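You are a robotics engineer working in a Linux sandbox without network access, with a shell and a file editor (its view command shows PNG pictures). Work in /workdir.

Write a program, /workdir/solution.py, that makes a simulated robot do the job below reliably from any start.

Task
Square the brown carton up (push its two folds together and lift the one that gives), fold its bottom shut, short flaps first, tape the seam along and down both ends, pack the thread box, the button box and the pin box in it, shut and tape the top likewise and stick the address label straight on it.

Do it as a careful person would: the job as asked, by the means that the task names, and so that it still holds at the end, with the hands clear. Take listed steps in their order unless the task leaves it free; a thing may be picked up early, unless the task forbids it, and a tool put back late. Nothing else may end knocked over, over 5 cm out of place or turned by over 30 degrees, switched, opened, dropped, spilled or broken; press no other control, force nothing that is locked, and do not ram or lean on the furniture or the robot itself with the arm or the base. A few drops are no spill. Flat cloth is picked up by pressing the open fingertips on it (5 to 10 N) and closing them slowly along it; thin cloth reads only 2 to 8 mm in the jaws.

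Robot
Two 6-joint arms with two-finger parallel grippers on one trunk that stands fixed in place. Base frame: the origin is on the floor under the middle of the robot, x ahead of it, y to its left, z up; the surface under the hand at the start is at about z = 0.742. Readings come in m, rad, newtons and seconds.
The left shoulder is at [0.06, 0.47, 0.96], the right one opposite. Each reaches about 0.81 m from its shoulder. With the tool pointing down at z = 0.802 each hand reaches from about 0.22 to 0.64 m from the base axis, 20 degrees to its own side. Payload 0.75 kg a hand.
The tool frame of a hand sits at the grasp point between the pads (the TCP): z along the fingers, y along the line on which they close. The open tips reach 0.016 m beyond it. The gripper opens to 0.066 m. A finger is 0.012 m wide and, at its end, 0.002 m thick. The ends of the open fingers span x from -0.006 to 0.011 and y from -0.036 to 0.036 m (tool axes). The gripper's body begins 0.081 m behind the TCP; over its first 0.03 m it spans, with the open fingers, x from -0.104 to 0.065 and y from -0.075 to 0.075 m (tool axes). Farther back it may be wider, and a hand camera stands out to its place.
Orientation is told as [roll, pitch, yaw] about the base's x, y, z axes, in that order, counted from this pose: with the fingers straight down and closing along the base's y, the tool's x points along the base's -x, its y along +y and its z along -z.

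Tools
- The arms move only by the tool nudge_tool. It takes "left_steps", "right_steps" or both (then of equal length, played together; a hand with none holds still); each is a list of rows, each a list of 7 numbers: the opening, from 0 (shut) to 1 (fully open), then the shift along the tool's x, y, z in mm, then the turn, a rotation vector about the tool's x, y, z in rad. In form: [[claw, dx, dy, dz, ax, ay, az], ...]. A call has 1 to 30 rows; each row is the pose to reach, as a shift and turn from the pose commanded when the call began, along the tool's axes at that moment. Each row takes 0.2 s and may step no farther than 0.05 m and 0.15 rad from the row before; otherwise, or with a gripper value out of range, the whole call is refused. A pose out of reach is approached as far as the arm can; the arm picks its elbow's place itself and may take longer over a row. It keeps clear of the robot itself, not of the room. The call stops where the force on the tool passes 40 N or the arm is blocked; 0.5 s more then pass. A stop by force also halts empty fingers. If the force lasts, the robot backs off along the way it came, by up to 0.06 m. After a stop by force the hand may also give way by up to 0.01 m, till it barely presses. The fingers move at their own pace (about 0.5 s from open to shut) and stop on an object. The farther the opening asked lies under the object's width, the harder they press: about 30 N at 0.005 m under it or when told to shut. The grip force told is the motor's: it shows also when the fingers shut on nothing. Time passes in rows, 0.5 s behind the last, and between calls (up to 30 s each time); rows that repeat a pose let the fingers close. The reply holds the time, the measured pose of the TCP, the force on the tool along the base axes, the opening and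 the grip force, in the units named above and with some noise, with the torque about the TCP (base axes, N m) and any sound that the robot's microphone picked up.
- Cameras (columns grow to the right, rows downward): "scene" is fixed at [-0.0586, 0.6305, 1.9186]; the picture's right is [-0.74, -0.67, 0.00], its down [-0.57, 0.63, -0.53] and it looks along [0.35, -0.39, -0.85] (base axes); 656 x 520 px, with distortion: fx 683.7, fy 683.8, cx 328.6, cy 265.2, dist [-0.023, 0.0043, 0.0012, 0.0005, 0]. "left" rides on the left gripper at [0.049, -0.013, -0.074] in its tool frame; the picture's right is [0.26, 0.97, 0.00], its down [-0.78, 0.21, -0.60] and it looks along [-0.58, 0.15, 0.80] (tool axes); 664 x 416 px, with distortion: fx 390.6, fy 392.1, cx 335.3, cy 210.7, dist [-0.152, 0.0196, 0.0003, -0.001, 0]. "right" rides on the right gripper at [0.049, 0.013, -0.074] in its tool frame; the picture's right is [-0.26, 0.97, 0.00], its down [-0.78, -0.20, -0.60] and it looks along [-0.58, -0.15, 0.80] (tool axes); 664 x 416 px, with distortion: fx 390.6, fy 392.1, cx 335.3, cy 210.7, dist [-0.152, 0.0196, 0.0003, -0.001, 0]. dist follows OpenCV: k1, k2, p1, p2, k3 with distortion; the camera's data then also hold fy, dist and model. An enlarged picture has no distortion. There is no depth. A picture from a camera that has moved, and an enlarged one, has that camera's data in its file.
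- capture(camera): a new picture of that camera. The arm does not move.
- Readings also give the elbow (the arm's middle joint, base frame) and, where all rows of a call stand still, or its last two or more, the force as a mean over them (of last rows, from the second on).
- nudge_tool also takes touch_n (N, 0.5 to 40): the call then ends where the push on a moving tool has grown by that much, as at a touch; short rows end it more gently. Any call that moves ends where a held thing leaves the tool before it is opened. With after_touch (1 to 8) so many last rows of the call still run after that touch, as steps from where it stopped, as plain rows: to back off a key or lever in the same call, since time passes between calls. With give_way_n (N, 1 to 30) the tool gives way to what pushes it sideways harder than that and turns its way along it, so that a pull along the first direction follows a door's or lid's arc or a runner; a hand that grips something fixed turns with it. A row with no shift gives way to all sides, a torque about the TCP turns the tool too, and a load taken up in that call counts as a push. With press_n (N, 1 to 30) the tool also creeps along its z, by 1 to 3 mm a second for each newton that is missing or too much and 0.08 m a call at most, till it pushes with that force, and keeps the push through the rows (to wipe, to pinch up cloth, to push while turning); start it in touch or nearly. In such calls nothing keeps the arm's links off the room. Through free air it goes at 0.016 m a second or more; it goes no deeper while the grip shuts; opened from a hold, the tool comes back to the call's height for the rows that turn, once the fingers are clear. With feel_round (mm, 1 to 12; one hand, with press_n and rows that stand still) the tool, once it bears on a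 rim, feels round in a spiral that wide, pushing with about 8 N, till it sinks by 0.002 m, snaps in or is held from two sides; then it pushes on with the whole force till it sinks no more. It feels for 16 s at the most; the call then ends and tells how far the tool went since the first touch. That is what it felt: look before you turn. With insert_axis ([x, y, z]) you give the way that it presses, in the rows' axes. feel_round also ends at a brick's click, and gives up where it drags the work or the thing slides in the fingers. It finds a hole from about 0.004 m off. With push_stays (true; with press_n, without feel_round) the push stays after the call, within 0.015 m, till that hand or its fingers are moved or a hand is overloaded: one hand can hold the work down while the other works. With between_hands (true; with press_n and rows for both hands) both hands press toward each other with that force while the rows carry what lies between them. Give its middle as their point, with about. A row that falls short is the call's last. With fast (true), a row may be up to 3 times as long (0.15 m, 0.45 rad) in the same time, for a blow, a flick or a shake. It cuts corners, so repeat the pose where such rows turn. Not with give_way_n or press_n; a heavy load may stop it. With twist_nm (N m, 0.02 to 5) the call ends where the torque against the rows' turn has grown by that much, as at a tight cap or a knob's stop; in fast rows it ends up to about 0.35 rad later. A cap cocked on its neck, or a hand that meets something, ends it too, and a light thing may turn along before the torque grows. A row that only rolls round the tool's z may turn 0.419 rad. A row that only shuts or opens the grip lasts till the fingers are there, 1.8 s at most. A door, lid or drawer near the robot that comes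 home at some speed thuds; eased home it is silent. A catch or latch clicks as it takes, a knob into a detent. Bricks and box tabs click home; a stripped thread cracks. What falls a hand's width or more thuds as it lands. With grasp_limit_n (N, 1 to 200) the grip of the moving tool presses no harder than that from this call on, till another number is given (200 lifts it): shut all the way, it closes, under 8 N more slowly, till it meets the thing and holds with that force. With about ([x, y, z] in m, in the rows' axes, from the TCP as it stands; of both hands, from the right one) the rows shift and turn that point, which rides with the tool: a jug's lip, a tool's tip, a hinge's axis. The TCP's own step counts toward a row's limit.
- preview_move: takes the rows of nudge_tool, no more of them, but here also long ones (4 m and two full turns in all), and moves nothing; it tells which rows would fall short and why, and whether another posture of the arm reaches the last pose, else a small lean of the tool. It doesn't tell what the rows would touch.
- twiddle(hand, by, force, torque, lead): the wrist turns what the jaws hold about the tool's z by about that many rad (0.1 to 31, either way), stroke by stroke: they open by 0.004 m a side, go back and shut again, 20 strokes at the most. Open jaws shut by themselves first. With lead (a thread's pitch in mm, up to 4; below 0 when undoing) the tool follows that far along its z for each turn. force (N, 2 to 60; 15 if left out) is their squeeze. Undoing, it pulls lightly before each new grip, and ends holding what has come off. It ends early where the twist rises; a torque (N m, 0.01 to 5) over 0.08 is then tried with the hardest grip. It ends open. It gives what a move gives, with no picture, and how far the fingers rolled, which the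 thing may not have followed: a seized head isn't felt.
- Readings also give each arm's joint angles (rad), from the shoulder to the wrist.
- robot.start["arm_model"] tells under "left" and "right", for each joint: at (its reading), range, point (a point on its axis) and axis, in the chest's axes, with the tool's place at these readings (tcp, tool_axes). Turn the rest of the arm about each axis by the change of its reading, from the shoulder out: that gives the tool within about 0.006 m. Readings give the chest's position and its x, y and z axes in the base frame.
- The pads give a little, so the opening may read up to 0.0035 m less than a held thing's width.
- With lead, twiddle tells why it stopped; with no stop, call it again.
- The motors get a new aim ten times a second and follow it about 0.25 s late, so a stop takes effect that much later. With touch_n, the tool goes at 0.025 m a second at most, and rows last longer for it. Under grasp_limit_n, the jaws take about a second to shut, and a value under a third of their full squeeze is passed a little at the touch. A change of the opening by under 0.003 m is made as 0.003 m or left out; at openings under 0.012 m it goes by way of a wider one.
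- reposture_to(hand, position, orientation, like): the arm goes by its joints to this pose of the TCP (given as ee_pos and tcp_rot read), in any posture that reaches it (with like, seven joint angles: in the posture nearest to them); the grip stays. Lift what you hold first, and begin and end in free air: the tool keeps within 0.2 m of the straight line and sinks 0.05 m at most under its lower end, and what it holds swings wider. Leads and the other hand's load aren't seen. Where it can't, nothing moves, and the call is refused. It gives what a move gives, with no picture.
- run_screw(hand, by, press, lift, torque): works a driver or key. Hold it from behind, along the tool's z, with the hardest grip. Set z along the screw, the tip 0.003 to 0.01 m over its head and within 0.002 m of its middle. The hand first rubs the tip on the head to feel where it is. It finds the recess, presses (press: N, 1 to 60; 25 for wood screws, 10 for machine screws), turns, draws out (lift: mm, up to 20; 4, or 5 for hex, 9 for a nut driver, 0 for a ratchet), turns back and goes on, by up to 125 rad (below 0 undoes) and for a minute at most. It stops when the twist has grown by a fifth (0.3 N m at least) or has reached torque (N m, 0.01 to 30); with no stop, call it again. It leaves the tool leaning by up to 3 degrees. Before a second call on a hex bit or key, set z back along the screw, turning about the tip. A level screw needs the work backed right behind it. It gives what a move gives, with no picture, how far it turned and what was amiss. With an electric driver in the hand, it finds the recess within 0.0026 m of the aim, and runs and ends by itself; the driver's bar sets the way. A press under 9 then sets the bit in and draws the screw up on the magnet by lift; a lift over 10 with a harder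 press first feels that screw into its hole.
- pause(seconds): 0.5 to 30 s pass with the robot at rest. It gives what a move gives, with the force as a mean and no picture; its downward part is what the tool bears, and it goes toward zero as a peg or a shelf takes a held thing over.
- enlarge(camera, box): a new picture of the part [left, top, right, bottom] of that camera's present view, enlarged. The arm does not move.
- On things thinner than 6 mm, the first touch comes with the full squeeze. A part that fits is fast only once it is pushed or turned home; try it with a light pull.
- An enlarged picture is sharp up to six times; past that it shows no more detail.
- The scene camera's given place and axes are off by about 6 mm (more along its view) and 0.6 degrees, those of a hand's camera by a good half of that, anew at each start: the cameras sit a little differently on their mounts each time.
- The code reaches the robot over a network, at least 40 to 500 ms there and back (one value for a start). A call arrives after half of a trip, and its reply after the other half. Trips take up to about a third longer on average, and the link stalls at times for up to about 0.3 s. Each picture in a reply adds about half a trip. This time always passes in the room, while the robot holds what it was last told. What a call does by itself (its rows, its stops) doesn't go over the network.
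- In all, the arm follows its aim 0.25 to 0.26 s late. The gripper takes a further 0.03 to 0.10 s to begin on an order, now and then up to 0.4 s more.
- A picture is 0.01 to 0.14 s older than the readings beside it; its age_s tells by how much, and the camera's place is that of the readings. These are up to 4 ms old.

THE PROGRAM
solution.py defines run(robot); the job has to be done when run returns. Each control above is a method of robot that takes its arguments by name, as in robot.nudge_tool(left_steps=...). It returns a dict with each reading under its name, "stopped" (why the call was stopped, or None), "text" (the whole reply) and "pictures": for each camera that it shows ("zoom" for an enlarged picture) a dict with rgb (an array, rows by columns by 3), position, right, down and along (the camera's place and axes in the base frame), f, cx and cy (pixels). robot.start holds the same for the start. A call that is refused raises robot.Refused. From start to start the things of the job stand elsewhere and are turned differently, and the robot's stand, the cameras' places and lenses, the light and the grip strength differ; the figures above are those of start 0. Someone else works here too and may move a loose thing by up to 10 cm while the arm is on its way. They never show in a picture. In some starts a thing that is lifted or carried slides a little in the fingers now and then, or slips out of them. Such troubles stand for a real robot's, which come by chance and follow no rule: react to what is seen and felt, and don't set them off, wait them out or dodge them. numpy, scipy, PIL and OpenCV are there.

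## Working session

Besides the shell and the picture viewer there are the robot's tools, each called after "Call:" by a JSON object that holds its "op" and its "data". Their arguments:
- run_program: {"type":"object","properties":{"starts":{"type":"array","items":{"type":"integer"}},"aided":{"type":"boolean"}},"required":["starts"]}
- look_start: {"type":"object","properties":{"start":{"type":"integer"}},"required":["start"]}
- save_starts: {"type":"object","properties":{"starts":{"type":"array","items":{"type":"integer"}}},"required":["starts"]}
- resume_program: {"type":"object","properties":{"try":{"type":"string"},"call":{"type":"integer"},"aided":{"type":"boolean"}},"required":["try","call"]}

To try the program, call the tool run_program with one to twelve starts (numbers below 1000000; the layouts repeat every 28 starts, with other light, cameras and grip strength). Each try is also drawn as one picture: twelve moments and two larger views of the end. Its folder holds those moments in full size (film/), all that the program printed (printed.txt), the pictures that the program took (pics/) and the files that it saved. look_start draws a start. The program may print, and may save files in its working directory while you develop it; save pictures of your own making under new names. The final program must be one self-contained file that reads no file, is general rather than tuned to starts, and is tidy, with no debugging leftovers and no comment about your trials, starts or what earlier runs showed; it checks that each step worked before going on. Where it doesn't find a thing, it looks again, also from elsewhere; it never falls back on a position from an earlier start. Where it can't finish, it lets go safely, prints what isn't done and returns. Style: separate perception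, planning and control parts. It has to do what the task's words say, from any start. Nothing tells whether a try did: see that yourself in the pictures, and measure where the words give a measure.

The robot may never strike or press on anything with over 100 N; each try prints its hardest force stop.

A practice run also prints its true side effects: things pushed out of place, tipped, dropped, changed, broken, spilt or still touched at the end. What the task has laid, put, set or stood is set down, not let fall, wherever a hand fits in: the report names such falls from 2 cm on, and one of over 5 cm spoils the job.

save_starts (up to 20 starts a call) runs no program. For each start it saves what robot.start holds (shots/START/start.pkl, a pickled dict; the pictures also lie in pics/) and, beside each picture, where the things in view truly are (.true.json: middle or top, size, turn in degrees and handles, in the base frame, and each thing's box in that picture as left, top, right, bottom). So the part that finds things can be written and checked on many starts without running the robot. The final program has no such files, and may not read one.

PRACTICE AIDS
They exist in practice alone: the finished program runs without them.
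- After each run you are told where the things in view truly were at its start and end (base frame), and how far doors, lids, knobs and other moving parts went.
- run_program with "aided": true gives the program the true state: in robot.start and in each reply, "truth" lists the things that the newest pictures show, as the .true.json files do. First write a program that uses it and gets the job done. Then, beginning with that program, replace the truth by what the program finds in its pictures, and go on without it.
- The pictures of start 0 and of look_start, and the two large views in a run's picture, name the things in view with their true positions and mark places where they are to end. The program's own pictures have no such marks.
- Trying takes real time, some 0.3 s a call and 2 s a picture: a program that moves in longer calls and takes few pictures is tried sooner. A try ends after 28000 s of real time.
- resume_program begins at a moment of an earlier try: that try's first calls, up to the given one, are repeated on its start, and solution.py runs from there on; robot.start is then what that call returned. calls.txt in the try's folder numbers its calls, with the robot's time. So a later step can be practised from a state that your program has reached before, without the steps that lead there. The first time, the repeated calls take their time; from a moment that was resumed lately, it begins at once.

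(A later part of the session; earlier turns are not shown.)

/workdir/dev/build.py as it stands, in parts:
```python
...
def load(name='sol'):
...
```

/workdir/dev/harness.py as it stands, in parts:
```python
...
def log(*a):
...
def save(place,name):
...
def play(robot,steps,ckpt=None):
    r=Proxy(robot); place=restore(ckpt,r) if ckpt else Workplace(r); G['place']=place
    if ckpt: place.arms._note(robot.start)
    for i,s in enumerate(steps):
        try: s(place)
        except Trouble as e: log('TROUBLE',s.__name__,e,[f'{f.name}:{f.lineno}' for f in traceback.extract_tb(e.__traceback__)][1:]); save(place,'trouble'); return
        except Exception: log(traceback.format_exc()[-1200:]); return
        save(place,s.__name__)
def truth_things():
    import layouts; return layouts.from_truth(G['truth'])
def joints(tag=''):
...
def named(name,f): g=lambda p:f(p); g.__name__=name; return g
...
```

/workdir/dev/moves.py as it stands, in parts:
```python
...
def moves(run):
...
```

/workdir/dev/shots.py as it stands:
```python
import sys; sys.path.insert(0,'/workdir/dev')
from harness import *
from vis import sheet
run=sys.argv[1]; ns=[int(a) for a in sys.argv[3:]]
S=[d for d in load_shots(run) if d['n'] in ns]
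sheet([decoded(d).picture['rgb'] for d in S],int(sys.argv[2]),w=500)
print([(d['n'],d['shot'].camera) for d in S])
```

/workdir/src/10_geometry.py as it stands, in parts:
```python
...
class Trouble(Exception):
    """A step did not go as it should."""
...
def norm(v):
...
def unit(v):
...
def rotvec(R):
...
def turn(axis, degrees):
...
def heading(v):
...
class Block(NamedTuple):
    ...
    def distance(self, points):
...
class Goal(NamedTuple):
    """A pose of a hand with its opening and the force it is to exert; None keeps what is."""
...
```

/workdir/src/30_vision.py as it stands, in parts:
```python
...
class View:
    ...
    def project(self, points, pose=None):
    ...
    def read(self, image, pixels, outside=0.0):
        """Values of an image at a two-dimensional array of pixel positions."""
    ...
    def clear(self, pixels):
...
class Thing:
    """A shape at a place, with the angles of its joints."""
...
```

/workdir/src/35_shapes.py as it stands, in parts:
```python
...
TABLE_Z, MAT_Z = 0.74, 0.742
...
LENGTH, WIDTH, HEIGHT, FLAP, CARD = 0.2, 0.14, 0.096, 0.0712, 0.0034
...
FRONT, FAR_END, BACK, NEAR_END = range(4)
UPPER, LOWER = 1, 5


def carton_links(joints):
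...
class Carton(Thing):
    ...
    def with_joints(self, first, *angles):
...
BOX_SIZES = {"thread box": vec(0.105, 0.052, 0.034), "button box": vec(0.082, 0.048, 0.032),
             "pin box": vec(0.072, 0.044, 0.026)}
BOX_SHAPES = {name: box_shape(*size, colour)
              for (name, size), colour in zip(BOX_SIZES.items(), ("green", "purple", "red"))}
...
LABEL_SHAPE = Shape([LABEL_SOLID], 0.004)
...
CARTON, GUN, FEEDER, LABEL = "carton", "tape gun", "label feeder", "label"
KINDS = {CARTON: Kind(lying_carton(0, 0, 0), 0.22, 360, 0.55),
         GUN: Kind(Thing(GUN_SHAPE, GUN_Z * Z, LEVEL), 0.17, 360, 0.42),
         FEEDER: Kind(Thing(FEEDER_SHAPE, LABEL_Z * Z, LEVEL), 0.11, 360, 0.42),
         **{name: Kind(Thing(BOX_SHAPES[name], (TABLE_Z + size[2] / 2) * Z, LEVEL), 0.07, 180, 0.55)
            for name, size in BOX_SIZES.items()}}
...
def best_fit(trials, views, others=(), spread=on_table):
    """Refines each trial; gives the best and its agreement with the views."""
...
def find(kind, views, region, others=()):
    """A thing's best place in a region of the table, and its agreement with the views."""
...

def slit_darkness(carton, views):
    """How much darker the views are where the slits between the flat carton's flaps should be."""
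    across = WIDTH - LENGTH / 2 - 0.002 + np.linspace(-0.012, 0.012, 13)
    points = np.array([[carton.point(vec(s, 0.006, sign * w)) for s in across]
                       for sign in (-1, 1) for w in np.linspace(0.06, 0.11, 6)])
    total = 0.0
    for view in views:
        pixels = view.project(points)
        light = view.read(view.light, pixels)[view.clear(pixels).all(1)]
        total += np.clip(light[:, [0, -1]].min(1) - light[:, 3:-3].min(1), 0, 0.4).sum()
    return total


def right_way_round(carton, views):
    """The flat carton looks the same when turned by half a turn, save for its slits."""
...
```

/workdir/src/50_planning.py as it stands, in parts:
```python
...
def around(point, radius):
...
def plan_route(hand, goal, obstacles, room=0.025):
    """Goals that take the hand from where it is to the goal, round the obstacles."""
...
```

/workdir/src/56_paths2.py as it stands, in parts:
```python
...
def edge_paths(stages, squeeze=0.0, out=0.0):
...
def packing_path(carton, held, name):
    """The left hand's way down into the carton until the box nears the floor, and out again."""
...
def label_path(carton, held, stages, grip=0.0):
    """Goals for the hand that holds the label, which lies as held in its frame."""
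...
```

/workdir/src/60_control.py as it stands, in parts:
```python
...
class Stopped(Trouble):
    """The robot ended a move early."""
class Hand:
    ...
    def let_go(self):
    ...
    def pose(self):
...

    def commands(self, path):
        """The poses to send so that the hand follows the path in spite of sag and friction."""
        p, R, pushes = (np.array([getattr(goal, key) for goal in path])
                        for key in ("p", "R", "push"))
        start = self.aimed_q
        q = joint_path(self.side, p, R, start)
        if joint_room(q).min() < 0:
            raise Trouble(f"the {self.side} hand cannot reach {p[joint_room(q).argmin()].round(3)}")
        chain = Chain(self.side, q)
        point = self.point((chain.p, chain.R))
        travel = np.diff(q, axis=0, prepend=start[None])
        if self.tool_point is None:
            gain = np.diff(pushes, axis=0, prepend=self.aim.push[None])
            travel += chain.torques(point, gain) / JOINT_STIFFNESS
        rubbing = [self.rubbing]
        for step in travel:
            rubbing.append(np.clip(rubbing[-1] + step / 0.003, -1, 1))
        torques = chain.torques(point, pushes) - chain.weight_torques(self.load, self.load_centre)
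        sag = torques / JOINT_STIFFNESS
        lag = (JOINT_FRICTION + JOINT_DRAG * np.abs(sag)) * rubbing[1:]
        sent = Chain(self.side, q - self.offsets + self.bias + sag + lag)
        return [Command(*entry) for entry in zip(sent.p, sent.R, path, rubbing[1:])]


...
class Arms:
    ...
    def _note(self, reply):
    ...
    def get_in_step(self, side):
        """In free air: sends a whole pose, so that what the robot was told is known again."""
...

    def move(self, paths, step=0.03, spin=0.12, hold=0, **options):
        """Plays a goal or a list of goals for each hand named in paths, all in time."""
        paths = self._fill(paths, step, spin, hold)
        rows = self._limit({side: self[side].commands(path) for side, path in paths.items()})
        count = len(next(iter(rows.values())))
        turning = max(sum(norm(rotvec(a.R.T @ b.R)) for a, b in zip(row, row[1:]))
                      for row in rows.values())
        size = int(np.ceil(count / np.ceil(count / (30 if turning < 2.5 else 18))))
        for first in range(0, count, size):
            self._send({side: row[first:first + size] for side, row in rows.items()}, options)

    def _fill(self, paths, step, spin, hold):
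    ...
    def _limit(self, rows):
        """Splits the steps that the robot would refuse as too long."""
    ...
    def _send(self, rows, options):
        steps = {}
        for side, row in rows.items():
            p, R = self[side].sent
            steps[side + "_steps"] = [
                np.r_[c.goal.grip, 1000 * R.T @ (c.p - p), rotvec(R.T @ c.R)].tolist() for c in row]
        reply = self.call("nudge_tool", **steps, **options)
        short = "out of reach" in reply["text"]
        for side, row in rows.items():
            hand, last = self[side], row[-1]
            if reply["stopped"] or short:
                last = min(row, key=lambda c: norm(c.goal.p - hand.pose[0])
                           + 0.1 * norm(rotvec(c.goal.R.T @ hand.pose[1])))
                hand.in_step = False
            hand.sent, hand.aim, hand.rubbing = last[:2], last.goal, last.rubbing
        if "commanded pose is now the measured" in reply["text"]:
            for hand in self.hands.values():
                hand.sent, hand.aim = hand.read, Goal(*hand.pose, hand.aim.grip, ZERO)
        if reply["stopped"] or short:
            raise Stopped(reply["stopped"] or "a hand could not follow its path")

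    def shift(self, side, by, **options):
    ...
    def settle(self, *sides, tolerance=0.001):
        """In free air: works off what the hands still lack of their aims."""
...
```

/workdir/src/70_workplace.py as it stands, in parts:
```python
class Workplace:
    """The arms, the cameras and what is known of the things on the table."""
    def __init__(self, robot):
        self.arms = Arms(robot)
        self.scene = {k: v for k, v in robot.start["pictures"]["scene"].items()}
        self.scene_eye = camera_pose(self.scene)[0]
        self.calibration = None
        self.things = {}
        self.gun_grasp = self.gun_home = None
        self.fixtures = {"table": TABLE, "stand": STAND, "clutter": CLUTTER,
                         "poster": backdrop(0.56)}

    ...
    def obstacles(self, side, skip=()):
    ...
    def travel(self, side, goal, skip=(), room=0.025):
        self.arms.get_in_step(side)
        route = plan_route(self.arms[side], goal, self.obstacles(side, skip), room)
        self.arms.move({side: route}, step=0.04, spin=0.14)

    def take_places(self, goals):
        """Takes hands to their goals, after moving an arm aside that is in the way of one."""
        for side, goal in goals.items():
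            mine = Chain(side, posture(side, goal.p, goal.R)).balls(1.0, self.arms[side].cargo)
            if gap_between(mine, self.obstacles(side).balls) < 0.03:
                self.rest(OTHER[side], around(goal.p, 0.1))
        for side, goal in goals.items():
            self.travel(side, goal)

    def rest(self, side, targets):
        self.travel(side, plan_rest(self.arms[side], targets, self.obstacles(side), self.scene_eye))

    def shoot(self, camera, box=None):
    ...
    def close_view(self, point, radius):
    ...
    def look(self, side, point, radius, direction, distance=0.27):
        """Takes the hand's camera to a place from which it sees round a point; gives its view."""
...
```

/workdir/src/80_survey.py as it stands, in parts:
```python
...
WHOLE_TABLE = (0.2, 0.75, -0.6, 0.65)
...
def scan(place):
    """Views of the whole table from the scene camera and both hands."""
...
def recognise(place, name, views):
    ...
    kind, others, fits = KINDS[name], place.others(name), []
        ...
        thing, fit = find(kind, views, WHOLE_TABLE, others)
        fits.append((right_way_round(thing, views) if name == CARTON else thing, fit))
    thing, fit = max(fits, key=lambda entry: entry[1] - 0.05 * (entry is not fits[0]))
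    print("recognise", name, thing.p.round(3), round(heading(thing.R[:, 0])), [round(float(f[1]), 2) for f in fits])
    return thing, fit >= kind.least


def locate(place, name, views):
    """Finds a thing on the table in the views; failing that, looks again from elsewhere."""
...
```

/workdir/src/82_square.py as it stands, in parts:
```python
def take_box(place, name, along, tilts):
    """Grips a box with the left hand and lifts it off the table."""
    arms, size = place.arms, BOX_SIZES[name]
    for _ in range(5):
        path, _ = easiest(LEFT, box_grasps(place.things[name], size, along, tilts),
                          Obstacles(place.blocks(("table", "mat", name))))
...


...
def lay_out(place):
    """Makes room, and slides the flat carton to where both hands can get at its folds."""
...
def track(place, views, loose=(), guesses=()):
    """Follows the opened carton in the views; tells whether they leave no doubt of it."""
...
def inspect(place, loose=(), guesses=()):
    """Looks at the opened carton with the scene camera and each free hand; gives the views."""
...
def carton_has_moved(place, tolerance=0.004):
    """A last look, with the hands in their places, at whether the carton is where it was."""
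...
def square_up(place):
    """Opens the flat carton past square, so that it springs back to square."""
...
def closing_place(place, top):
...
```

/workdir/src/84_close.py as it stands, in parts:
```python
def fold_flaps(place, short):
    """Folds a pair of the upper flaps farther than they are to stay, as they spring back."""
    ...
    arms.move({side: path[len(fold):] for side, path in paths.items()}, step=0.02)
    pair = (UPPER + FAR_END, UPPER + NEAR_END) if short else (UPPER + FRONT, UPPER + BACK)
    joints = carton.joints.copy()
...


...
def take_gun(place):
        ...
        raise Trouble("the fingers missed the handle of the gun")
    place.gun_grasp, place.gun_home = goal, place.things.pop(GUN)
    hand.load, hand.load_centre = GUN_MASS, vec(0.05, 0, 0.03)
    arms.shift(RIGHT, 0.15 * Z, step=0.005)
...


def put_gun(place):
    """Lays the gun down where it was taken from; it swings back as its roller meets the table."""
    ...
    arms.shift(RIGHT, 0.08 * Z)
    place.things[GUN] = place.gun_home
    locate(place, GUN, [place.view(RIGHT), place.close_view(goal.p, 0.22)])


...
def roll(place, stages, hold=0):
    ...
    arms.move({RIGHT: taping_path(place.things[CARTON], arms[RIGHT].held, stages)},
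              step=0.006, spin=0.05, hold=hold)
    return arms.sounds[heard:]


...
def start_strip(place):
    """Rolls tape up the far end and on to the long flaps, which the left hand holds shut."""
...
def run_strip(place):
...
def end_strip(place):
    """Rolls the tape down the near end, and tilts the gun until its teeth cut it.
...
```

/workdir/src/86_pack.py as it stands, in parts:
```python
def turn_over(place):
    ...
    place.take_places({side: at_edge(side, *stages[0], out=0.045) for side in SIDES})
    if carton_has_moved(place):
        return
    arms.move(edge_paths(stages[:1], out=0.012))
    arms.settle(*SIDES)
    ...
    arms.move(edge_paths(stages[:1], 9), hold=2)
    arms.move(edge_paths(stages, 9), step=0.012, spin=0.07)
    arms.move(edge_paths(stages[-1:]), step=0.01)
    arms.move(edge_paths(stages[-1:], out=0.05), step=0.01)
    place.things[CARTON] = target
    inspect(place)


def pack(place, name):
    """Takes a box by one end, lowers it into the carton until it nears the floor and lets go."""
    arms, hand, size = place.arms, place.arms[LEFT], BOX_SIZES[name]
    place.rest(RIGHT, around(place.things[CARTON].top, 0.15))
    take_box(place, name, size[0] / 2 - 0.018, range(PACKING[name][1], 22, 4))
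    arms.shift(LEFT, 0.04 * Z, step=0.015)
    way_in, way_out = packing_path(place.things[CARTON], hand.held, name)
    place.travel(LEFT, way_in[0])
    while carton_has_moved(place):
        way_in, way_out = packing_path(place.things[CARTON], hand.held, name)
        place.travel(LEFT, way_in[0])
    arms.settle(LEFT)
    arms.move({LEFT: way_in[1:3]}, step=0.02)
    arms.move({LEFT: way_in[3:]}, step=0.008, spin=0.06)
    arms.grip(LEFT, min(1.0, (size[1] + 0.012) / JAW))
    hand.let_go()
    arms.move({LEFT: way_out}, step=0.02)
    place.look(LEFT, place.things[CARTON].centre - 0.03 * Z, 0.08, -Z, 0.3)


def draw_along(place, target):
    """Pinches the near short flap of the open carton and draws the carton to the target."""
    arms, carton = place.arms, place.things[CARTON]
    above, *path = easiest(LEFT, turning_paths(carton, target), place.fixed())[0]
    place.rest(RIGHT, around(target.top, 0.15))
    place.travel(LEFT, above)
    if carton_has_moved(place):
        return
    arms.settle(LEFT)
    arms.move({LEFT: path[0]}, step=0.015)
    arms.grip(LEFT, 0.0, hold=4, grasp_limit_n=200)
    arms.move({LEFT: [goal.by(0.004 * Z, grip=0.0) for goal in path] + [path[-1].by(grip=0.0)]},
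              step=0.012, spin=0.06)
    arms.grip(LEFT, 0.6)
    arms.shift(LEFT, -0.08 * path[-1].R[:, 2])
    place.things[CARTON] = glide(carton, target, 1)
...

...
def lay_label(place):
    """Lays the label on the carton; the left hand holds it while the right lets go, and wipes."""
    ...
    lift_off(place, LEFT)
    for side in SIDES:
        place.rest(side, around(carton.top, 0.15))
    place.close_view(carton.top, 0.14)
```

Call:
{"op": "resume_program", "data": {"try": "071_start13", "call": 323, "aided": true}}

```text
start 13: the program ran to its end; ended at 796 s after 19 calls; force stops 0; side effects: none; picture: runs/073_start13/film.png
truly, at the start (base frame, m): brown carton middle [0.397, 0.148, 0.744], turned 2.0 degrees; thread box middle [0.38, 0.367, 0.757], turned -45.0 degrees; brown carton inside top [0.398, 0.106, 0.815], turned 2.0 degrees; button box middle [0.61, 0.355, 0.756], turned -111.0 degrees; pin box middle [0.405, 0.516, 0.753], turned 100.0 degrees; address label middle [0.338, -0.191, 0.815], turned -117.0 degrees; brown carton left bottom flap middle [0.369, 0.067, 0.75], turned to 0.0 degrees (shut 90.0, open 0.0); brown carton front bottom flap middle [0.399, 0.064, 0.744], turned to 0.0 degrees (shut 90.0, open 0.0); brown carton left wall middle [0.367, 0.147, 0.75], turned to 2.0 degrees (shut 90.0, open 0.0); label feeder middle [0.368, -0.206, 0.777], turned -117.0 degrees; brown carton left top flap middle [0.364, 0.227, 0.75], turned to 0.0 degrees (shut 90.0, open 0.0); brown carton front top flap middle [0.394, 0.232, 0.744], turned to 0.0 degrees (shut 90.0, open 0.0); brown carton back top flap middle [0.534, 0.236, 0.753], turned to 0.0 degrees (shut 90.0, open 0.0); brown carton back bottom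 flap middle [0.539, 0.068, 0.753], turned to 0.0 degrees (shut 90.0, open 0.0); brown carton back wall middle [0.536, 0.152, 0.753], turned to 178.0 degrees (shut 90.0, open 0.0); brown carton right bottom flap middle [0.569, 0.073, 0.746], turned to -0.0 degrees (shut 90.0, open 0.0)
truly, at the end (base frame, m): brown carton middle [0.384, -0.1, 0.861], turned -26.0 degrees; brown carton inside top [0.415, -0.036, 0.903], turned -26.0 degrees; button box middle [0.595, 0.389, 0.756], turned -171.0 degrees; pin box middle [0.405, 0.516, 0.753], turned 100.0 degrees; address label middle [0.338, -0.191, 0.815], turned -117.0 degrees; brown carton left bottom flap middle [0.356, -0.006, 0.905], turned to 90.0 degrees (shut 90.0, open 0.0); brown carton back bottom flap middle [0.432, -0.003, 0.909], turned to 90.3 degrees (shut 90.0, open 0.0); brown carton left wall middle [0.324, 0.01, 0.861], turned to 89.7 degrees (shut 90.0, open 0.0); brown carton back wall middle [0.448, 0.029, 0.861], turned to 90.3 degrees (shut 90.0, open 0.0); brown carton front bottom flap middle [0.399, -0.068, 0.909], turned to 90.2 degrees (shut 90.0, open 0.0); brown carton left top flap middle [0.324, 0.01, 0.781], turned to -0.0 degrees (shut 90.0, open 0.0); brown carton right bottom flap middle [0.475, -0.065, 0.905], turned to 90.0 degrees (shut 90.0, open 0.0); brown carton back top flap middle [0.448, 0.028, 0.777], turned to 0.9 degrees (shut 90.0, open 0.0); brown carton right wall middle [0.507, -0.081, 0.861], turned to 89.7 degrees (shut 90.0, open 0.0); brown carton front top flap middle [0.384, -0.1, 0.777], turned to 0.6 degrees (shut 90.0, open 0.0); label feeder middle [0.368, -0.206, 0.777], turned -117.0 degrees
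truly, parts that move: brown carton left bottom flap turns from 90 (shut) to 0 (open) degrees: 0 at the start, 0 to 90 on the way, 90 at the end; brown carton front bottom flap turns from 90 (shut) to 0 (open) degrees: 0 at the start, 0 to 90.2 on the way, 90.2 at the end; brown carton left wall turns from 90 (shut) to 0 (open) degrees: 2 at the start, 2 to 89.7 on the way, 89.7 at the end; brown carton left top flap turns from 90 (shut) to 0 (open) degrees: 0 at the start, 0 to 0 on the way, -0 at the end; brown carton front top flap turns from 90 (shut) to 0 (open) degrees: 0 at the start, 0 to 0.6 on the way, 0.6 at the end; brown carton back top flap turns from 90 (shut) to 0 (open) degrees: 0 at the start, 0 to 0.9 on the way, 0.9 at the end; brown carton back bottom flap turns from 90 (shut) to 0 (open) degrees: 0 at the start, 0 to 90.3 on the way, 90.3 at the end; brown carton back wall turns from 90 (shut) to 0 (open) degrees: 178 at the start, 90.3 to 178 on the way, 90.3 at the end
```

```bash
cd /workdir; dev/L 1 'settle' 50; python3 dev/shots.py 073_start13 3 $(seq 323 360)
```

```text
== 073_start13
[330] near |l [367  77 860] e[-1  1  1] r[0 0 0] F[ 7 -6 -7] g66 |r [ 434 -183  992] e[-33 -45 130] r[-24 -34  36] F[-8 -6 -1] g66
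[330]    true (array([ 0.416, -0.03 ,  0.861]), -29.0) Kbf=90 fbf=90 lbf=90 lw=90 rbf=90 rw=90 ([0.38, -0.092, 0.861], -29.0, 90)
[334] at |l [372  67 857] e[-1  1 -1] r[0 0 0] F[-6  6  3] g66 |r [ 425 -178  976] e[-36 -51 115] r[-24 -34  36] F[10  6  2] g66
[334]    true (array([ 0.418, -0.033,  0.861]), -29.0) Kbf=90 fbf=90 lbf=90 lw=90 rbf=90 rw=90 ([0.383, -0.096, 0.861], -29.0, 90)
[336] sq |l [372  61 860] e[-2 -4  1] r[0 0 0] F[ 0  1 -3] g66 |r [ 393 -176  947] e[-69 -49  86] r[-25 -32  40] F[11  8  0] g66
[336]    true (array([ 0.418, -0.038,  0.861]), -28.0) Kbf=90 fbf=90 lbf=90 lw=90 rbf=90 rw=90 ([0.385, -0.101, 0.861], -28.0, 90)
[340] up |l [370  60 892] e[-3 -5  4] r[-1  0  0] F[ 1  1 -7] g66 |r [ 365 -165  981] e[-96 -38  89] r[-24 -33  41] F[ 9  8 -1] g66
[340]    true (array([ 0.418, -0.038,  0.861]), -27.0) Kbf=90 fbf=90 lbf=90 lw=90 rbf=90 rw=90 ([0.385, -0.102, 0.861], -27.0, 89)
[342] up |l [369  60 923] e[-5 -6  5] r[-1  0 -1] F[ 1  0 -7] g66 |r [ 342 -160 1003] e[-119  -33   81] r[-24 -33  42] F[ 4  4 -4] g66
[342]    true (array([ 0.416, -0.036,  0.861]), -26.0) Kbf=90 fbf=90 lbf=90 lw=90 rbf=90 rw=90 ([0.384, -0.1, 0.861], -26.0, 90)
[342] CKPT flip t=0 real=24
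[(330, 'scene'), (331, 'left'), (332, 'right'), (334, 'scene'), (336, 'scene'), (337, 'left'), (338, 'right'), (340, 'scene'), (342, 'scene')]
```

View /workdir/view/a.png

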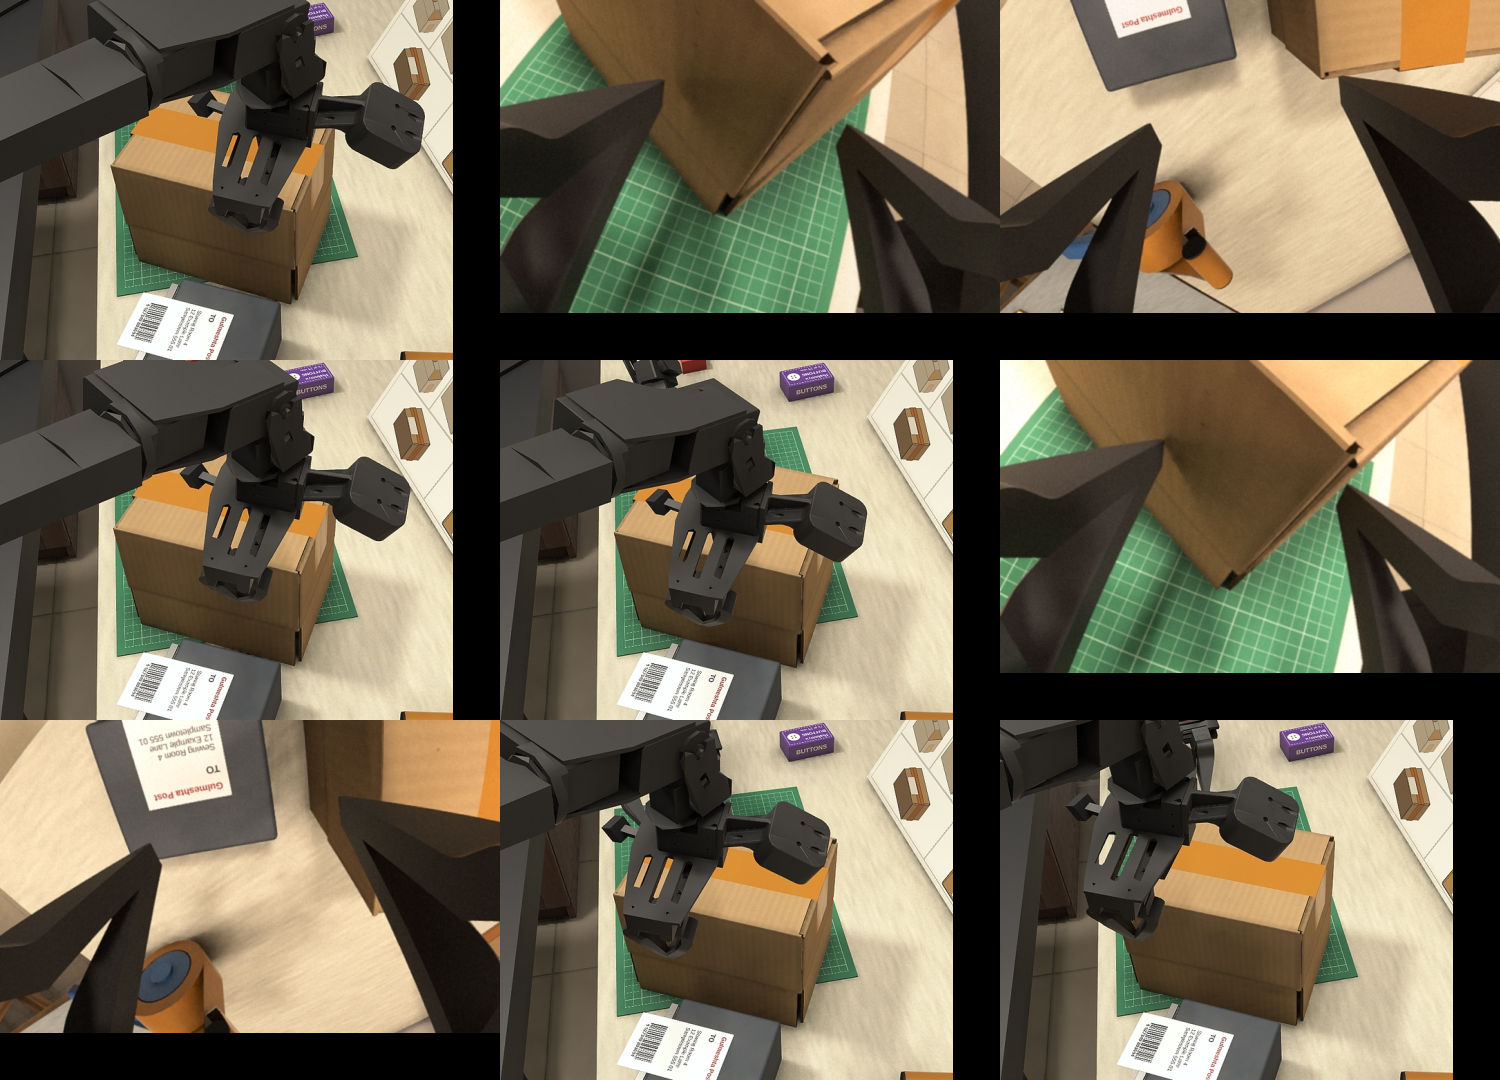

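```bash
cd /workdir; cat > dev/mv.py <<'E'
import pickle,sys,numpy as np
np.set_printoptions(precision=2,suppress=True,linewidth=200)
f=open(f'/workdir/runs/{sys.argv[1]}/moves.pkl','rb')
while True:
    try: d=pickle.load(f)
    except EOFError: break
    if d['side']==sys.argv[2] and int(sys.argv[3])<=d['n']<=int(sys.argv[4]): print(d['n'],'before',d['before'],'sent',d['sent'][-1],'read',d['read'],d['step'])
E
python3 dev/mv.py 073_start13 right 323 330; python3 dev/mv.py 071_start13 right 314 331; sed -n 318,330p runs/073_start13/calls.txt; ls runs/073_start13
```

```text
325 before [ 0.43  0.59  0.48 -0.11  1.66  0.98] sent [0.36 0.74 1.28 0.81 1.31 1.13] read [0.62 0.34 1.32 0.02 1.5  0.87] True
326 before [0.62 0.34 1.32 0.02 1.5  0.87] sent [0.42 0.7  1.31 0.83 1.26 1.18] read [0.67 0.26 1.48 0.03 1.41 0.92] True
327 before [0.67 0.26 1.48 0.03 1.41 0.92] sent [0.36 0.79 1.24 0.89 1.19 1.25] read [0.61 0.35 1.32 0.11 1.4  0.99] True
328 before [0.61 0.35 1.32 0.11 1.4  0.99] sent [0.36 0.79 1.24 0.89 1.19 1.25] read [0.61 0.36 1.32 0.11 1.4  0.99] True
329 before [0.61 0.36 1.32 0.11 1.4  0.99] sent [0.36 0.79 1.24 0.89 1.19 1.25] read [0.61 0.36 1.32 0.11 1.4  0.99] True
315 before [ 1.38  0.41  0.9  -0.68  1.29  0.23] sent [ 0.76  0.32  0.83 -0.59  1.31  0.34] read [ 0.77  0.32  0.85 -0.59  1.31  0.35] True
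316 before [ 0.77  0.32  0.85 -0.59  1.31  0.35] sent [0.32 0.49 1.07 0.07 1.27 1.06] read [0.32 0.49 1.08 0.07 1.27 1.04] True
317 before [0.32 0.49 1.08 0.07 1.27 1.04] sent [0.07 0.6  1.21 0.43 1.34 1.46] read [0.07 0.61 1.22 0.41 1.33 1.45] True
318 before [0.07 0.61 1.22 0.41 1.33 1.45] sent [0.07 0.65 1.27 0.44 1.24 1.41] read [0.07 0.66 1.27 0.42 1.24 1.4 ] True
319 before [0.07 0.66 1.27 0.42 1.24 1.4 ] sent [0.07 0.83 1.32 0.49 1.02 1.28] read [0.07 0.84 1.33 0.48 1.02 1.29] True
320 before [0.07 0.84 1.33 0.48 1.02 1.29] sent [0.07 0.84 1.32 0.48 1.02 1.28] read [0.07 0.84 1.33 0.48 1.02 1.28] True
321 before [0.07 0.84 1.33 0.48 1.02 1.28] sent [0.07 0.66 1.28 0.43 1.18 1.38] read [0.07 0.7  1.29 0.44 1.18 1.37] True
324 before [0.07 0.7  1.29 0.44 1.18 1.37] sent [ 0.   -0.5   2.23 -0.03  1.22 -0.02] read [ 0.01 -0.48  2.23 -0.03  1.22 -0.02] True
328 before [ 0.01 -0.48  2.23 -0.03  1.22 -0.02] sent [ 0.3   0.15  1.44  0.06  1.32 -1.34] read [ 0.3   0.15  1.46  0.05  1.31 -1.33] True
329 before [ 0.3   0.15  1.46  0.05  1.31 -1.33] sent [ 0.59  0.79  0.67  0.14  1.43 -2.67] read [ 0.59  0.78  0.71  0.13  1.4  -2.67] True
318 766.0 s nudge_tool
319 771.4 s nudge_tool
320 773.1 s nudge_tool
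321 774.7 s nudge_tool
322 775.1 s capture
323 770.2 s enlarge
324 776.4 s nudge_tool
325 778.6 s nudge_tool
326 779.9 s nudge_tool
327 781.2 s nudge_tool
328 782.4 s nudge_tool
329 783.5 s nudge_tool
330 783.9 s enlarge
calls.txt
film
film.png
flip.pkl
log.txt
moves.pkl
pics
printed.txt
shots.pkl
solution.py
```

```bash
cd /workdir
python3 - <<'E'
def sub(p,a,b):
    s=open(p).read(); assert a in s,(p,a); open(p,'w').write(s.replace(a,b))
sub('dev/harness.py',"    if ckpt: place.arms._note(robot.start)\n","""    if ckpt:
        was=[place.arms[h].read[0] for h in SIDES]; place.arms._note(robot.start)
        if max(norm(place.arms[h].read[0]-w) for h,w in zip(SIDES,was))>.012: log('REPLAY DIVERGED'); return
""")
sub('src/60_control.py','''    def move(self, paths, step=0.03, spin=0.12, hold=0, **options):
        """Plays a goal or a list of goals for each hand named in paths, all in time."""
        paths = self._fill(paths, step, spin, hold)
        rows = self._limit({side: self[side].commands(path) for side, path in paths.items()})
        count = len(next(iter(rows.values())))
        turning = max(sum(norm(rotvec(a.R.T @ b.R)) for a, b in zip(row, row[1:]))
                      for row in rows.values())
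        size = int(np.ceil(count / np.ceil(count / (30 if turning < 2.5 else 18))))
        for first in range(0, count, size):
            self._send({side: row[first:first + size] for side, row in rows.items()}, options)
''','''    def move(self, paths, step=0.03, spin=0.12, hold=0, restarts=0, **options):
        """Plays a goal or a list of goals for each hand named in paths, all in time.

        After a stop it goes on from where the hands are, so many times as restarts allows.
        """
        paths = self._fill(paths, step, spin, hold)
        rows = self._limit({side: self[side].commands(path) for side, path in paths.items()})
        count = len(next(iter(rows.values())))
        turning = max(sum(norm(rotvec(a.R.T @ b.R)) for a, b in zip(row, row[1:]))
                      for row in rows.values())
        size = int(np.ceil(count / np.ceil(count / (30 if turning < 2.5 else 18))))
        for first in range(0, count, size):
            part = {side: row[first:first + size] for side, row in rows.items()}
            try:
                self._send(part, options)
            except Stopped:
                if not restarts:
                    raise
                done = first + max(self[side].nearest(row) for side, row in part.items())
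                self.move({side: [command.goal for command in row[done:]] for side, row in rows.items()},
                          step, spin, 0, restarts - 1, **options)
                return
''')
sub('src/60_control.py','''                last = min(row, key=lambda c: norm(c.goal.p - hand.pose[0])
                           + 0.1 * norm(rotvec(c.goal.R.T @ hand.pose[1])))
                hand.in_step = False
''','''                last, hand.in_step = row[hand.nearest(row)], False
''')
sub('src/60_control.py','''        if reply["stopped"] or short:
            raise Stopped(reply["stopped"] or "a hand could not follow its path")
''','''        for hand in (self[side] for side in rows):
            if hand.distance(hand.aim) > 0.07:
                short, hand.in_step = True, False
        if reply["stopped"] or short:
            raise Stopped(reply["stopped"] or "a hand could not follow its path")
''')
sub('src/60_control.py','''    def commands(self, path):''','''    def distance(self, goal):
        p, R = self.pose
        return norm(goal.p - p) + 0.1 * norm(rotvec(goal.R.T @ R))

    def nearest(self, commands):
        return int(np.argmin([self.distance(command.goal) for command in commands]))

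    def commands(self, path):''')
sub('src/70_workplace.py','''        self.arms.get_in_step(side)
        route = plan_route(self.arms[side], goal, self.obstacles(side, skip), room)
        self.arms.move({side: route}, step=0.04, spin=0.14)
''','''        self.arms.get_in_step(side)
        route = plan_route(self.arms[side], goal, self.obstacles(side, skip), room)
        self.arms.move({side: route}, step=0.04, spin=0.14)

    def withdraw(self, side):
        """Eases an empty hand off whatever it touches or pinches, and backs it away."""
        hand = self.arms[side]
        p, R = hand.pose
        grip = 0.0 if hand.opening < 0.0015 else min(1.0, hand.opening / JAW + 0.3)
        for goal in (Goal(p, R, grip, ZERO), Goal(p - 0.03 * R[:, 2] + 0.015 * Z),
                     Goal(p - 0.05 * R[:, 2] + 0.04 * Z)):
            try:
                self.arms.move({side: goal}, step=0.01, hold=1)
            except Trouble:
                pass
''')
sub('src/70_workplace.py',"        self.gun_grasp = self.gun_home = None\n","        self.gun_grasp = self.gun_home = None\n        self.tumbled = set()\n")

# boxes that may lie on their side
sub('src/35_shapes.py','''def slit_darkness(''','''def box_extent(name, box):
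    """Length, width and height of a box as it lies."""
    length, width, height = BOX_SIZES[name]
    return vec(length, width, height) if abs(box.R[2, 2]) > 0.7 else vec(length, height, width)


def on_its_side(name):
    model = KINDS[name].model.at((TABLE_Z + BOX_SIZES[name][1] / 2) * Z, turn(X, 90))
    return KINDS[name]._replace(model=model)


def share_in_carton(carton, name, views):
    """How much of a box's top the views show inside the open carton, at the most."""
    size, colour = BOX_SIZES[name], BOX_SHAPES[name].colours[0]
    along, across = np.meshgrid(np.arange(-0.095, 0.096, 0.005), np.arange(-0.065, 0.066, 0.005))
    points = carton.centre + np.stack([along, across, np.full_like(along, -0.012)], -1) @ carton.R.T
    return max(view.read(view.colour(colour), view.project(points)).sum()
               for view in views) * 0.005 ** 2 / (size[0] * size[1])


def tape_marks(carton, views):
    """By how much the middle is warmer in colour than the sides: up the near end, along the seam
    and down the far end. NaN where no view shows it."""
    end = LENGTH / 2 + CARD
    stations = ([(-end, z, -X) for z in (-0.024, -0.012)]
                + [(x, CARD / 2, Z) for x in np.linspace(-0.085, 0.085, 6)]
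                + [(end, z, X) for z in (-0.012, -0.024)])
    marks = np.full(len(stations), np.nan)
    for view, (index, (x, z, out)) in itertools.product(views, enumerate(stations)):
        points = carton.top + np.array([(x, y, z) for y in (-0.05, -0.04, -0.009, 0.009, 0.04, 0.05)]) @ carton.R.T
        pixels = view.project(points[None])
        if unit(view.position - points[2]) @ carton.R @ out > 0.25 and view.clear(pixels).all():
            warmth = view.read(view.warmth, pixels)[0]
            marks[index] = np.fmax(marks[index], warmth[2:4].min() - np.median(warmth[[0, 1, 4, 5]]))
    return marks


def slit_darkness(''')
sub('src/80_survey.py','''        fits.append((right_way_round(thing, views) if name == CARTON else thing, fit))
''','''        fits.append((right_way_round(thing, views) if name == CARTON else thing, fit))
        if name in place.tumbled:
            fits.append(find(on_its_side(name), views, WHOLE_TABLE, others))
''')
sub('src/82_square.py','''    arms, size = place.arms, BOX_SIZES[name]
    for _ in range(5):
''','''    arms = place.arms
    for _ in range(5):
        size = box_extent(name, place.things[name])
''')
sub('src/84_close.py',"    place.gun_grasp, place.gun_home = goal, place.things.pop(GUN)\n","""    gun = place.things.pop(GUN)
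    if place.gun_home is None:
        place.gun_grasp, place.gun_home = goal, gun
""")
sub('src/84_close.py',"    place.things[GUN] = place.gun_home\n","    place.things[GUN], place.gun_home = place.gun_home, None\n")
sub('src/84_close.py',"              step=0.006, spin=0.05, hold=hold)","              step=0.006, spin=0.05, hold=hold, restarts=1)")
s=open('src/84_close.py').read()
s+='''

def tape_is_on(place):
    """Looks at the seam and both ends of the carton."""
    carton = place.things[CARTON]
    views = [place.look(side, carton.top + sign * 0.09 * carton.u, 0.06, -sign * carton.u - 1.2 * Z, 0.22)
             for side, sign in zip(SIDES, (-1, 1))]
    for side in SIDES:
        place.rest(side, around(carton.top, 0.15))
    views.insert(0, place.close_view(carton.centre, 0.2))
    if not track(place, views):
        views += inspect(place)
    marks = tape_marks(place.things[CARTON], views)
    print("tape", marks.round(2))
    return not (marks < 0.08).any()
'''
open('src/84_close.py','w').write(s)
sub('src/86_pack.py',"    arms.move(edge_paths(stages, 9), step=0.012, spin=0.07)\n","    arms.move(edge_paths(stages, 9), step=0.012, spin=0.07, restarts=2)\n")
sub('src/86_pack.py',"    place.things[CARTON] = target\n    inspect(place)\n","    place.things[CARTON] = target\n    inspect(place, guesses=[carton])\n")
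s=open('src/86_pack.py').read()
old=s[s.index("def pack("):s.index("def draw_along")]
new='''def pack(place, name):
    """Takes a box by one end, lowers it into the carton until it nears the floor and lets go."""
    arms, hand = place.arms, place.arms[LEFT]
    if hand.held is None:
        place.rest(RIGHT, around(place.things[CARTON].top, 0.15))
        take_box(place, name, BOX_SIZES[name][0] / 2 - 0.018, range(PACKING[name][1], 22, 4))
        arms.shift(LEFT, 0.04 * Z, step=0.015)
    way_in, way_out = packing_path(place.things[CARTON], hand.held, name)
    place.travel(LEFT, way_in[0])
    if carton_has_moved(place):
        return
    arms.settle(LEFT)
    arms.move({LEFT: way_in[1:3]}, step=0.02)
    arms.move({LEFT: way_in[3:]}, step=0.008, spin=0.06)
    arms.grip(LEFT, min(1.0, (hand.opening + 0.012) / JAW))
    hand.let_go()
    arms.move({LEFT: way_out}, step=0.02)


def is_packed(place, name):
    """Looks into the carton for a box that is neither on the table nor in the hand."""
    if name in place.things or place.arms[LEFT].held is not None:
        return False
    for side, direction in ((LEFT, -Z), (RIGHT, 0.3 * X - Z), (LEFT, 0.4 * Y - Z)):
        view = place.look(side, place.things[CARTON].centre, 0.08, direction, 0.28)
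        share = share_in_carton(place.things[CARTON], name, [view])
        print("in carton", name, share)
        if share > 0.15:
            return True
    place.tumbled.add(name)
    locate(place, name, scan(place))
    return False


'''
s=s.replace(old,new)
s=s.replace('''    while carton_has_moved(place):
        place.travel(RIGHT, label_path(place.things[CARTON], hand.held, LABEL_LAYING)[0])
''','''    if carton_has_moved(place):
        return
''')
s=s.replace('''    for side in SIDES:
        place.rest(side, around(carton.top, 0.15))
    place.close_view(carton.top, 0.14)
''','''

def label_is_on(place):
    """Looks whether the label lies flat and straight on the top of the carton."""
    carton = place.things[CARTON]
    label = Thing(LABEL_SHAPE, carton.top + carton.R @ vec(0, LABEL_ASIDE, 0.0025), carton.R)
    place.rest(RIGHT, around(carton.top, 0.15))
    views = [place.look(LEFT, label.p, 0.07, -Z, 0.22)]
    place.rest(LEFT, around(carton.top, 0.15))
    label, fit = best_fit([label], views + [place.close_view(label.p, 0.14)], [carton])
    print("label on", fit, carton.R.T @ (label.p - carton.top), heading(label.R[:, 0]) - heading(carton.u))
    return fit > 0.5 and norm(label.R[:, 0] - carton.u) < np.radians(8)
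''')
open('src/86_pack.py','w').write(s)

open('src/90_run.py','w').write('''def recover(place):
    """After trouble: backs the hands off, and notes what they have lost."""
    for side in SIDES:
        hand = place.arms[side]
        if hand.held is not None and hand.held.shape is not LABEL_SHAPE and hand.opening < 0.012:
            hand.let_go()
        if hand.held is None:
            place.withdraw(side)


def persist(place, step, done, look_again, tries=6):
    """Repeats a step until it is seen to be done."""
    reason = "it did not work"
    for _ in range(tries):
        try:
            step(place)
            if done(place):
                return
        except Trouble as trouble:
            reason = trouble
            print(f"Trying again, as {trouble}.")
            recover(place)
            look_again(place)
            if done(place):
                return
    raise Trouble(reason)


def look_for_carton(place):
    """Finds the carton again, flat or opened to any angle."""
    carton = place.things[CARTON]
    if abs(carton.R[2, 2]) < 0.5:
        place.things[CARTON] = carton.with_joints(0, max(carton.corner_angle, 8))
        inspect(place, loose=(0,))
    else:
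        inspect(place, loose=(0, 1, 2, 3, 4))


def square_carton(place):
    def step(place):
        if place.things[CARTON].corner_angle < 12:
            lay_out(place)
        square_up(place)

    persist(place, step, lambda place: place.things[CARTON].corner_angle > 78, look_for_carton)


def stand_carton(place):
    persist(place, stand_up, lambda place: place.things[CARTON].R[2, 2] > 0.9, look_for_carton)


def shut_flaps(place):
    def folded(pair, angle):
        return lambda place: place.things[CARTON].joints[list(pair)].min() > angle

    persist(place, lambda place: fold_flaps(place, True), folded(SHORT_FLAPS, 74), look_for_carton)
    persist(place, lambda place: fold_flaps(place, False), folded(LONG_FLAPS, 36), look_for_carton)


def tape_up(place):
    hand = place.arms[RIGHT]
    persist(place, take_gun, lambda place: hand.held is not None, lambda place: locate(place, GUN, scan(place)))
    for _ in range(4):
        if start_strip(place):
            break
    run_strip(place)
    end_strip(place)
    put_gun(place)
    if not tape_is_on(place):
        print("TAPE NOT ON")


def turn_carton_over(place):
    persist(place, turn_over, lambda place: place.things[CARTON].joints[LOWER] > 45, inspect)


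def pack_boxes(place):
    for name in PACKING:
        persist(place, lambda place: pack(place, name), lambda place: is_packed(place, name), inspect)


def turn_carton_round(place):
    target = closing_place(place, True)

    def is_there(place):
        carton = place.things[CARTON]
        return norm(carton.centre - target.centre) < 0.02 and norm(carton.u - target.u) < 0.1

    persist(place, lambda place: draw_along(place, target), is_there, inspect)


def stick_label(place):
    hand = place.arms[RIGHT]
    persist(place, take_label, lambda place: hand.held is not None, lambda place: None)
    for _ in range(4):
        if hand.held is not None:
            lay_label(place)
    if not label_is_on(place):
        raise Trouble("the label does not lie straight on the carton")


STEPS = ((calibrate, "finding the mat"), (survey, "finding the things"),
         (square_carton, "squaring the carton up"), (stand_carton, "standing it up"),
         (shut_flaps, "shutting its bottom"), (tape_up, "taping its bottom"),
         (turn_carton_over, "turning it over"), (pack_boxes, "packing the boxes"),
         (turn_carton_round, "turning it round"), (shut_flaps, "shutting its top"),
         (tape_up, "taping its top"), (stick_label, "sticking the label on"))


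def run(robot):
    place = Workplace(robot)
    for index, (step, _) in enumerate(STEPS):
        try:
            step(place)
        except Trouble as trouble:
            recover(place)
            print(f"Stopped, as {trouble}. Not done:", ", ".join(name for _, name in STEPS[index:]))
            return
''')
sub('src/35_shapes.py',"UPPER, LOWER = 1, 5\n","UPPER, LOWER = 1, 5\nSHORT_FLAPS, LONG_FLAPS = (UPPER + FAR_END, UPPER + NEAR_END), (UPPER + FRONT, UPPER + BACK)\n")
sub('src/84_close.py',"(UPPER + FAR_END, UPPER + NEAR_END) if short else (UPPER + FRONT, UPPER + BACK)","SHORT_FLAPS if short else LONG_FLAPS")
sub('dev/harness.py',"        save(place,s.__name__)\n","        save(place,G.get('names',{}).get(i,s.__name__))\n")
open('dev/harness.py','a').write('''
ALL=[named(f'{i}',s) for i,(s,_) in enumerate(STEPS)]
def full(robot,ckpt=None,upto=99): play(robot,ALL[int(ckpt.split('/')[1])+1 if ckpt else 0:upto],ckpt)
''')
E
cat > solution.py <<'E'
import sys; sys.path.insert(0,'/workdir/dev')
from harness import *
def run(robot): full(robot)
E
python3 -c "import solution"; python3 -m pyflakes --version 2>/dev/null
```

```text
(no output)
```

Call:
{"op": "run_program", "data": {"starts": [15,0], "aided": true}}

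```text
start 15: the program ran to its end; ended at 498 s after 347 calls; force stops 0; side effects: none; picture: runs/074_start15/film.png
truly, at the start (base frame, m): brown carton middle [0.463, 0.07, 0.744], turned -90.0 degrees; thread box middle [0.415, 0.301, 0.757], turned -29.0 degrees; brown carton inside top [0.421, 0.07, 0.815], turned -90.0 degrees; button box middle [0.637, 0.262, 0.756], turned -46.0 degrees; pin box middle [0.379, 0.451, 0.753], turned -121.0 degrees; address label middle [0.354, -0.325, 0.815], turned -98.0 degrees; brown carton back bottom flap middle [0.378, -0.07, 0.753], turned to 0.0 degrees (shut 90.0, open 0.0); brown carton left bottom flap middle [0.383, 0.1, 0.75], turned to 0.0 degrees (shut 90.0, open 0.0); brown carton front bottom flap middle [0.379, 0.07, 0.744], turned to 0.0 degrees (shut 90.0, open 0.0); brown carton back wall middle [0.462, -0.07, 0.753], turned to 178.0 degrees (shut 90.0, open 0.0); brown carton left wall middle [0.463, 0.1, 0.75], turned to 2.0 degrees (shut 90.0, open 0.0); brown carton left top flap middle [0.543, 0.099, 0.75], turned to 0.0 degrees (shut 90.0, open 0.0); brown carton back top flap middle [0.546, -0.071, 0.753], turned to 0.0 degrees (shut 90.0, open 0.0); brown carton front top flap middle [0.547, 0.069, 0.744], turned to 0.0 degrees (shut 90.0, open 0.0); label feeder middle [0.386, -0.329, 0.777], turned -98.0 degrees
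truly, at the end (base frame, m): brown carton middle [0.513, 0.102, 0.744], turned -109.0 degrees; thread box middle [0.415, 0.301, 0.757], turned -29.0 degrees; brown carton inside top [0.473, 0.116, 0.815], turned -109.0 degrees; button box middle [0.596, 0.399, 0.756], turned -16.0 degrees; pin box middle [0.379, 0.451, 0.753], turned -121.0 degrees; address label middle [0.354, -0.325, 0.815], turned -98.0 degrees; brown carton back wall middle [0.467, -0.03, 0.753], turned to 178.0 degrees (shut 90.0, open 0.0); brown carton back bottom flap middle [0.387, -0.003, 0.752], turned to 0.5 degrees (shut 90.0, open 0.0); brown carton left bottom flap middle [0.448, 0.157, 0.75], turned to 0.4 degrees (shut 90.0, open 0.0); brown carton front bottom flap middle [0.434, 0.129, 0.744], turned to 0.0 degrees (shut 90.0, open 0.0); brown carton back top flap middle [0.546, -0.058, 0.752], turned to 0.2 degrees (shut 90.0, open 0.0); brown carton left wall middle [0.523, 0.13, 0.75], turned to 2.0 degrees (shut 90.0, open 0.0); brown carton left top flap middle [0.598, 0.103, 0.75], turned to 0.2 degrees (shut 90.0, open 0.0); brown carton front top flap middle [0.592, 0.074, 0.744], turned to 0.2 degrees (shut 90.0, open 0.0); label feeder middle [0.386, -0.329, 0.777], turned -98.0 degrees; blue tape gun middle [0.583, -0.398, 0.769], turned 109.0 degrees
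truly, parts that move: brown carton back bottom flap turns from 90 (shut) to 0 (open) degrees: 0 at the start, 0 to 0.5 on the way, 0.5 at the end; brown carton left bottom flap turns from 90 (shut) to 0 (open) degrees: 0 at the start, 0 to 0.4 on the way, 0.4 at the end; brown carton front bottom flap turns from 90 (shut) to 0 (open) degrees: 0 at the start, 0 to 0.4 on the way, 0 at the end; brown carton back wall turns from 90 (shut) to 0 (open) degrees: 178 at the start, 174.9 to 178 on the way, 178 at the end; brown carton left wall turns from 90 (shut) to 0 (open) degrees: 2 at the start, 2 to 5.1 on the way, 2 at the end; brown carton left top flap turns from 90 (shut) to 0 (open) degrees: 0 at the start, 0 to 0.2 on the way, 0.2 at the end; brown carton back top flap turns from 90 (shut) to 0 (open) degrees: 0 at the start, 0 to 0.3 on the way, 0.2 at the end; brown carton front top flap turns from 90 (shut) to 0 (open) degrees: 0 at the start, 0 to 0.2 on the way, 0.2 at the end

start 0: the program ran to its end; ended at 1124 s after 568 calls; force stops 0; side effects: none; picture: runs/074_start0/film.png
truly, at the start (base frame, m): brown carton middle [0.413, 0.12, 0.744], turned -90.0 degrees; thread box middle [0.337, 0.288, 0.758], turned 83.0 degrees; brown carton inside top [0.371, 0.12, 0.815], turned -90.0 degrees; button box middle [0.541, 0.365, 0.756], turned -105.0 degrees; pin box middle [0.332, 0.458, 0.753], turned 19.0 degrees; address label middle [0.343, -0.24, 0.815], turned -90.0 degrees; brown carton back bottom flap middle [0.329, -0.02, 0.753], turned to 0.0 degrees (shut 90.0, open 0.0); brown carton back wall middle [0.413, -0.02, 0.753], turned to 178.0 degrees (shut 90.0, open 0.0); brown carton back top flap middle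 [0.497, -0.02, 0.753], turned to 0.0 degrees (shut 90.0, open 0.0); brown carton front bottom flap middle [0.329, 0.12, 0.744], turned to 0.0 degrees (shut 90.0, open 0.0); brown carton left bottom flap middle [0.333, 0.15, 0.75], turned to 0.0 degrees (shut 90.0, open 0.0); brown carton left wall middle [0.413, 0.15, 0.75], turned to 2.0 degrees (shut 90.0, open 0.0); label feeder middle [0.376, -0.24, 0.777], turned -90.0 degrees; brown carton front top flap middle [0.497, 0.12, 0.744], turned to 0.0 degrees (shut 90.0, open 0.0); brown carton left top flap middle [0.493, 0.15, 0.75], turned to 0.0 degrees (shut 90.0, open 0.0); blue tape gun middle [0.552, -0.306, 0.769], turned 93.0 degrees
truly, at the end (base frame, m): brown carton middle [0.479, -0.004, 0.792], turned -26.0 degrees; button box middle [0.398, -0.017, 0.765], turned -119.0 degrees; address label middle [0.466, -0.038, 0.842], turned -116.0 degrees; label feeder middle [0.376, -0.24, 0.777], turned -90.0 degrees; blue tape gun middle [0.56, -0.309, 0.769], turned 91.0 degrees; brown carton back wall middle [0.417, -0.134, 0.792], turned to 90.1 degrees (shut 90.0, open 0.0); brown carton back top flap middle [0.433, -0.102, 0.84], turned to 90.3 degrees (shut 90.0, open 0.0)
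truly, parts that move: brown carton back bottom flap turns from 90 (shut) to 0 (open) degrees: 0 at the start, -0.3 to 90.3 on the way, 90 at the end; brown carton back wall turns from 90 (shut) to 0 (open) degrees: 178 at the start, 45 to 178 on the way, 90.1 at the end; brown carton back top flap turns from 90 (shut) to 0 (open) degrees: 0 at the start, 0 to 90.3 on the way, 90.3 at the end; brown carton front bottom flap turns from 90 (shut) to 0 (open) degrees: 0 at the start, -0.2 to 90.4 on the way, 90 at the end; brown carton left bottom flap turns from 90 (shut) to 0 (open) degrees: 0 at the start, 0 to 144.4 on the way, 89.7 at the end; brown carton left wall turns from 90 (shut) to 0 (open) degrees: 2 at the start, 2 to 135 on the way, 89.9 at the end; brown carton front top flap turns from 90 (shut) to 0 (open) degrees: 0 at the start, 0 to 90.3 on the way, 90.3 at the end; brown carton left top flap turns from 90 (shut) to 0 (open) degrees: 0 at the start, -0.2 to 139.6 on the way, 90 at the end
```

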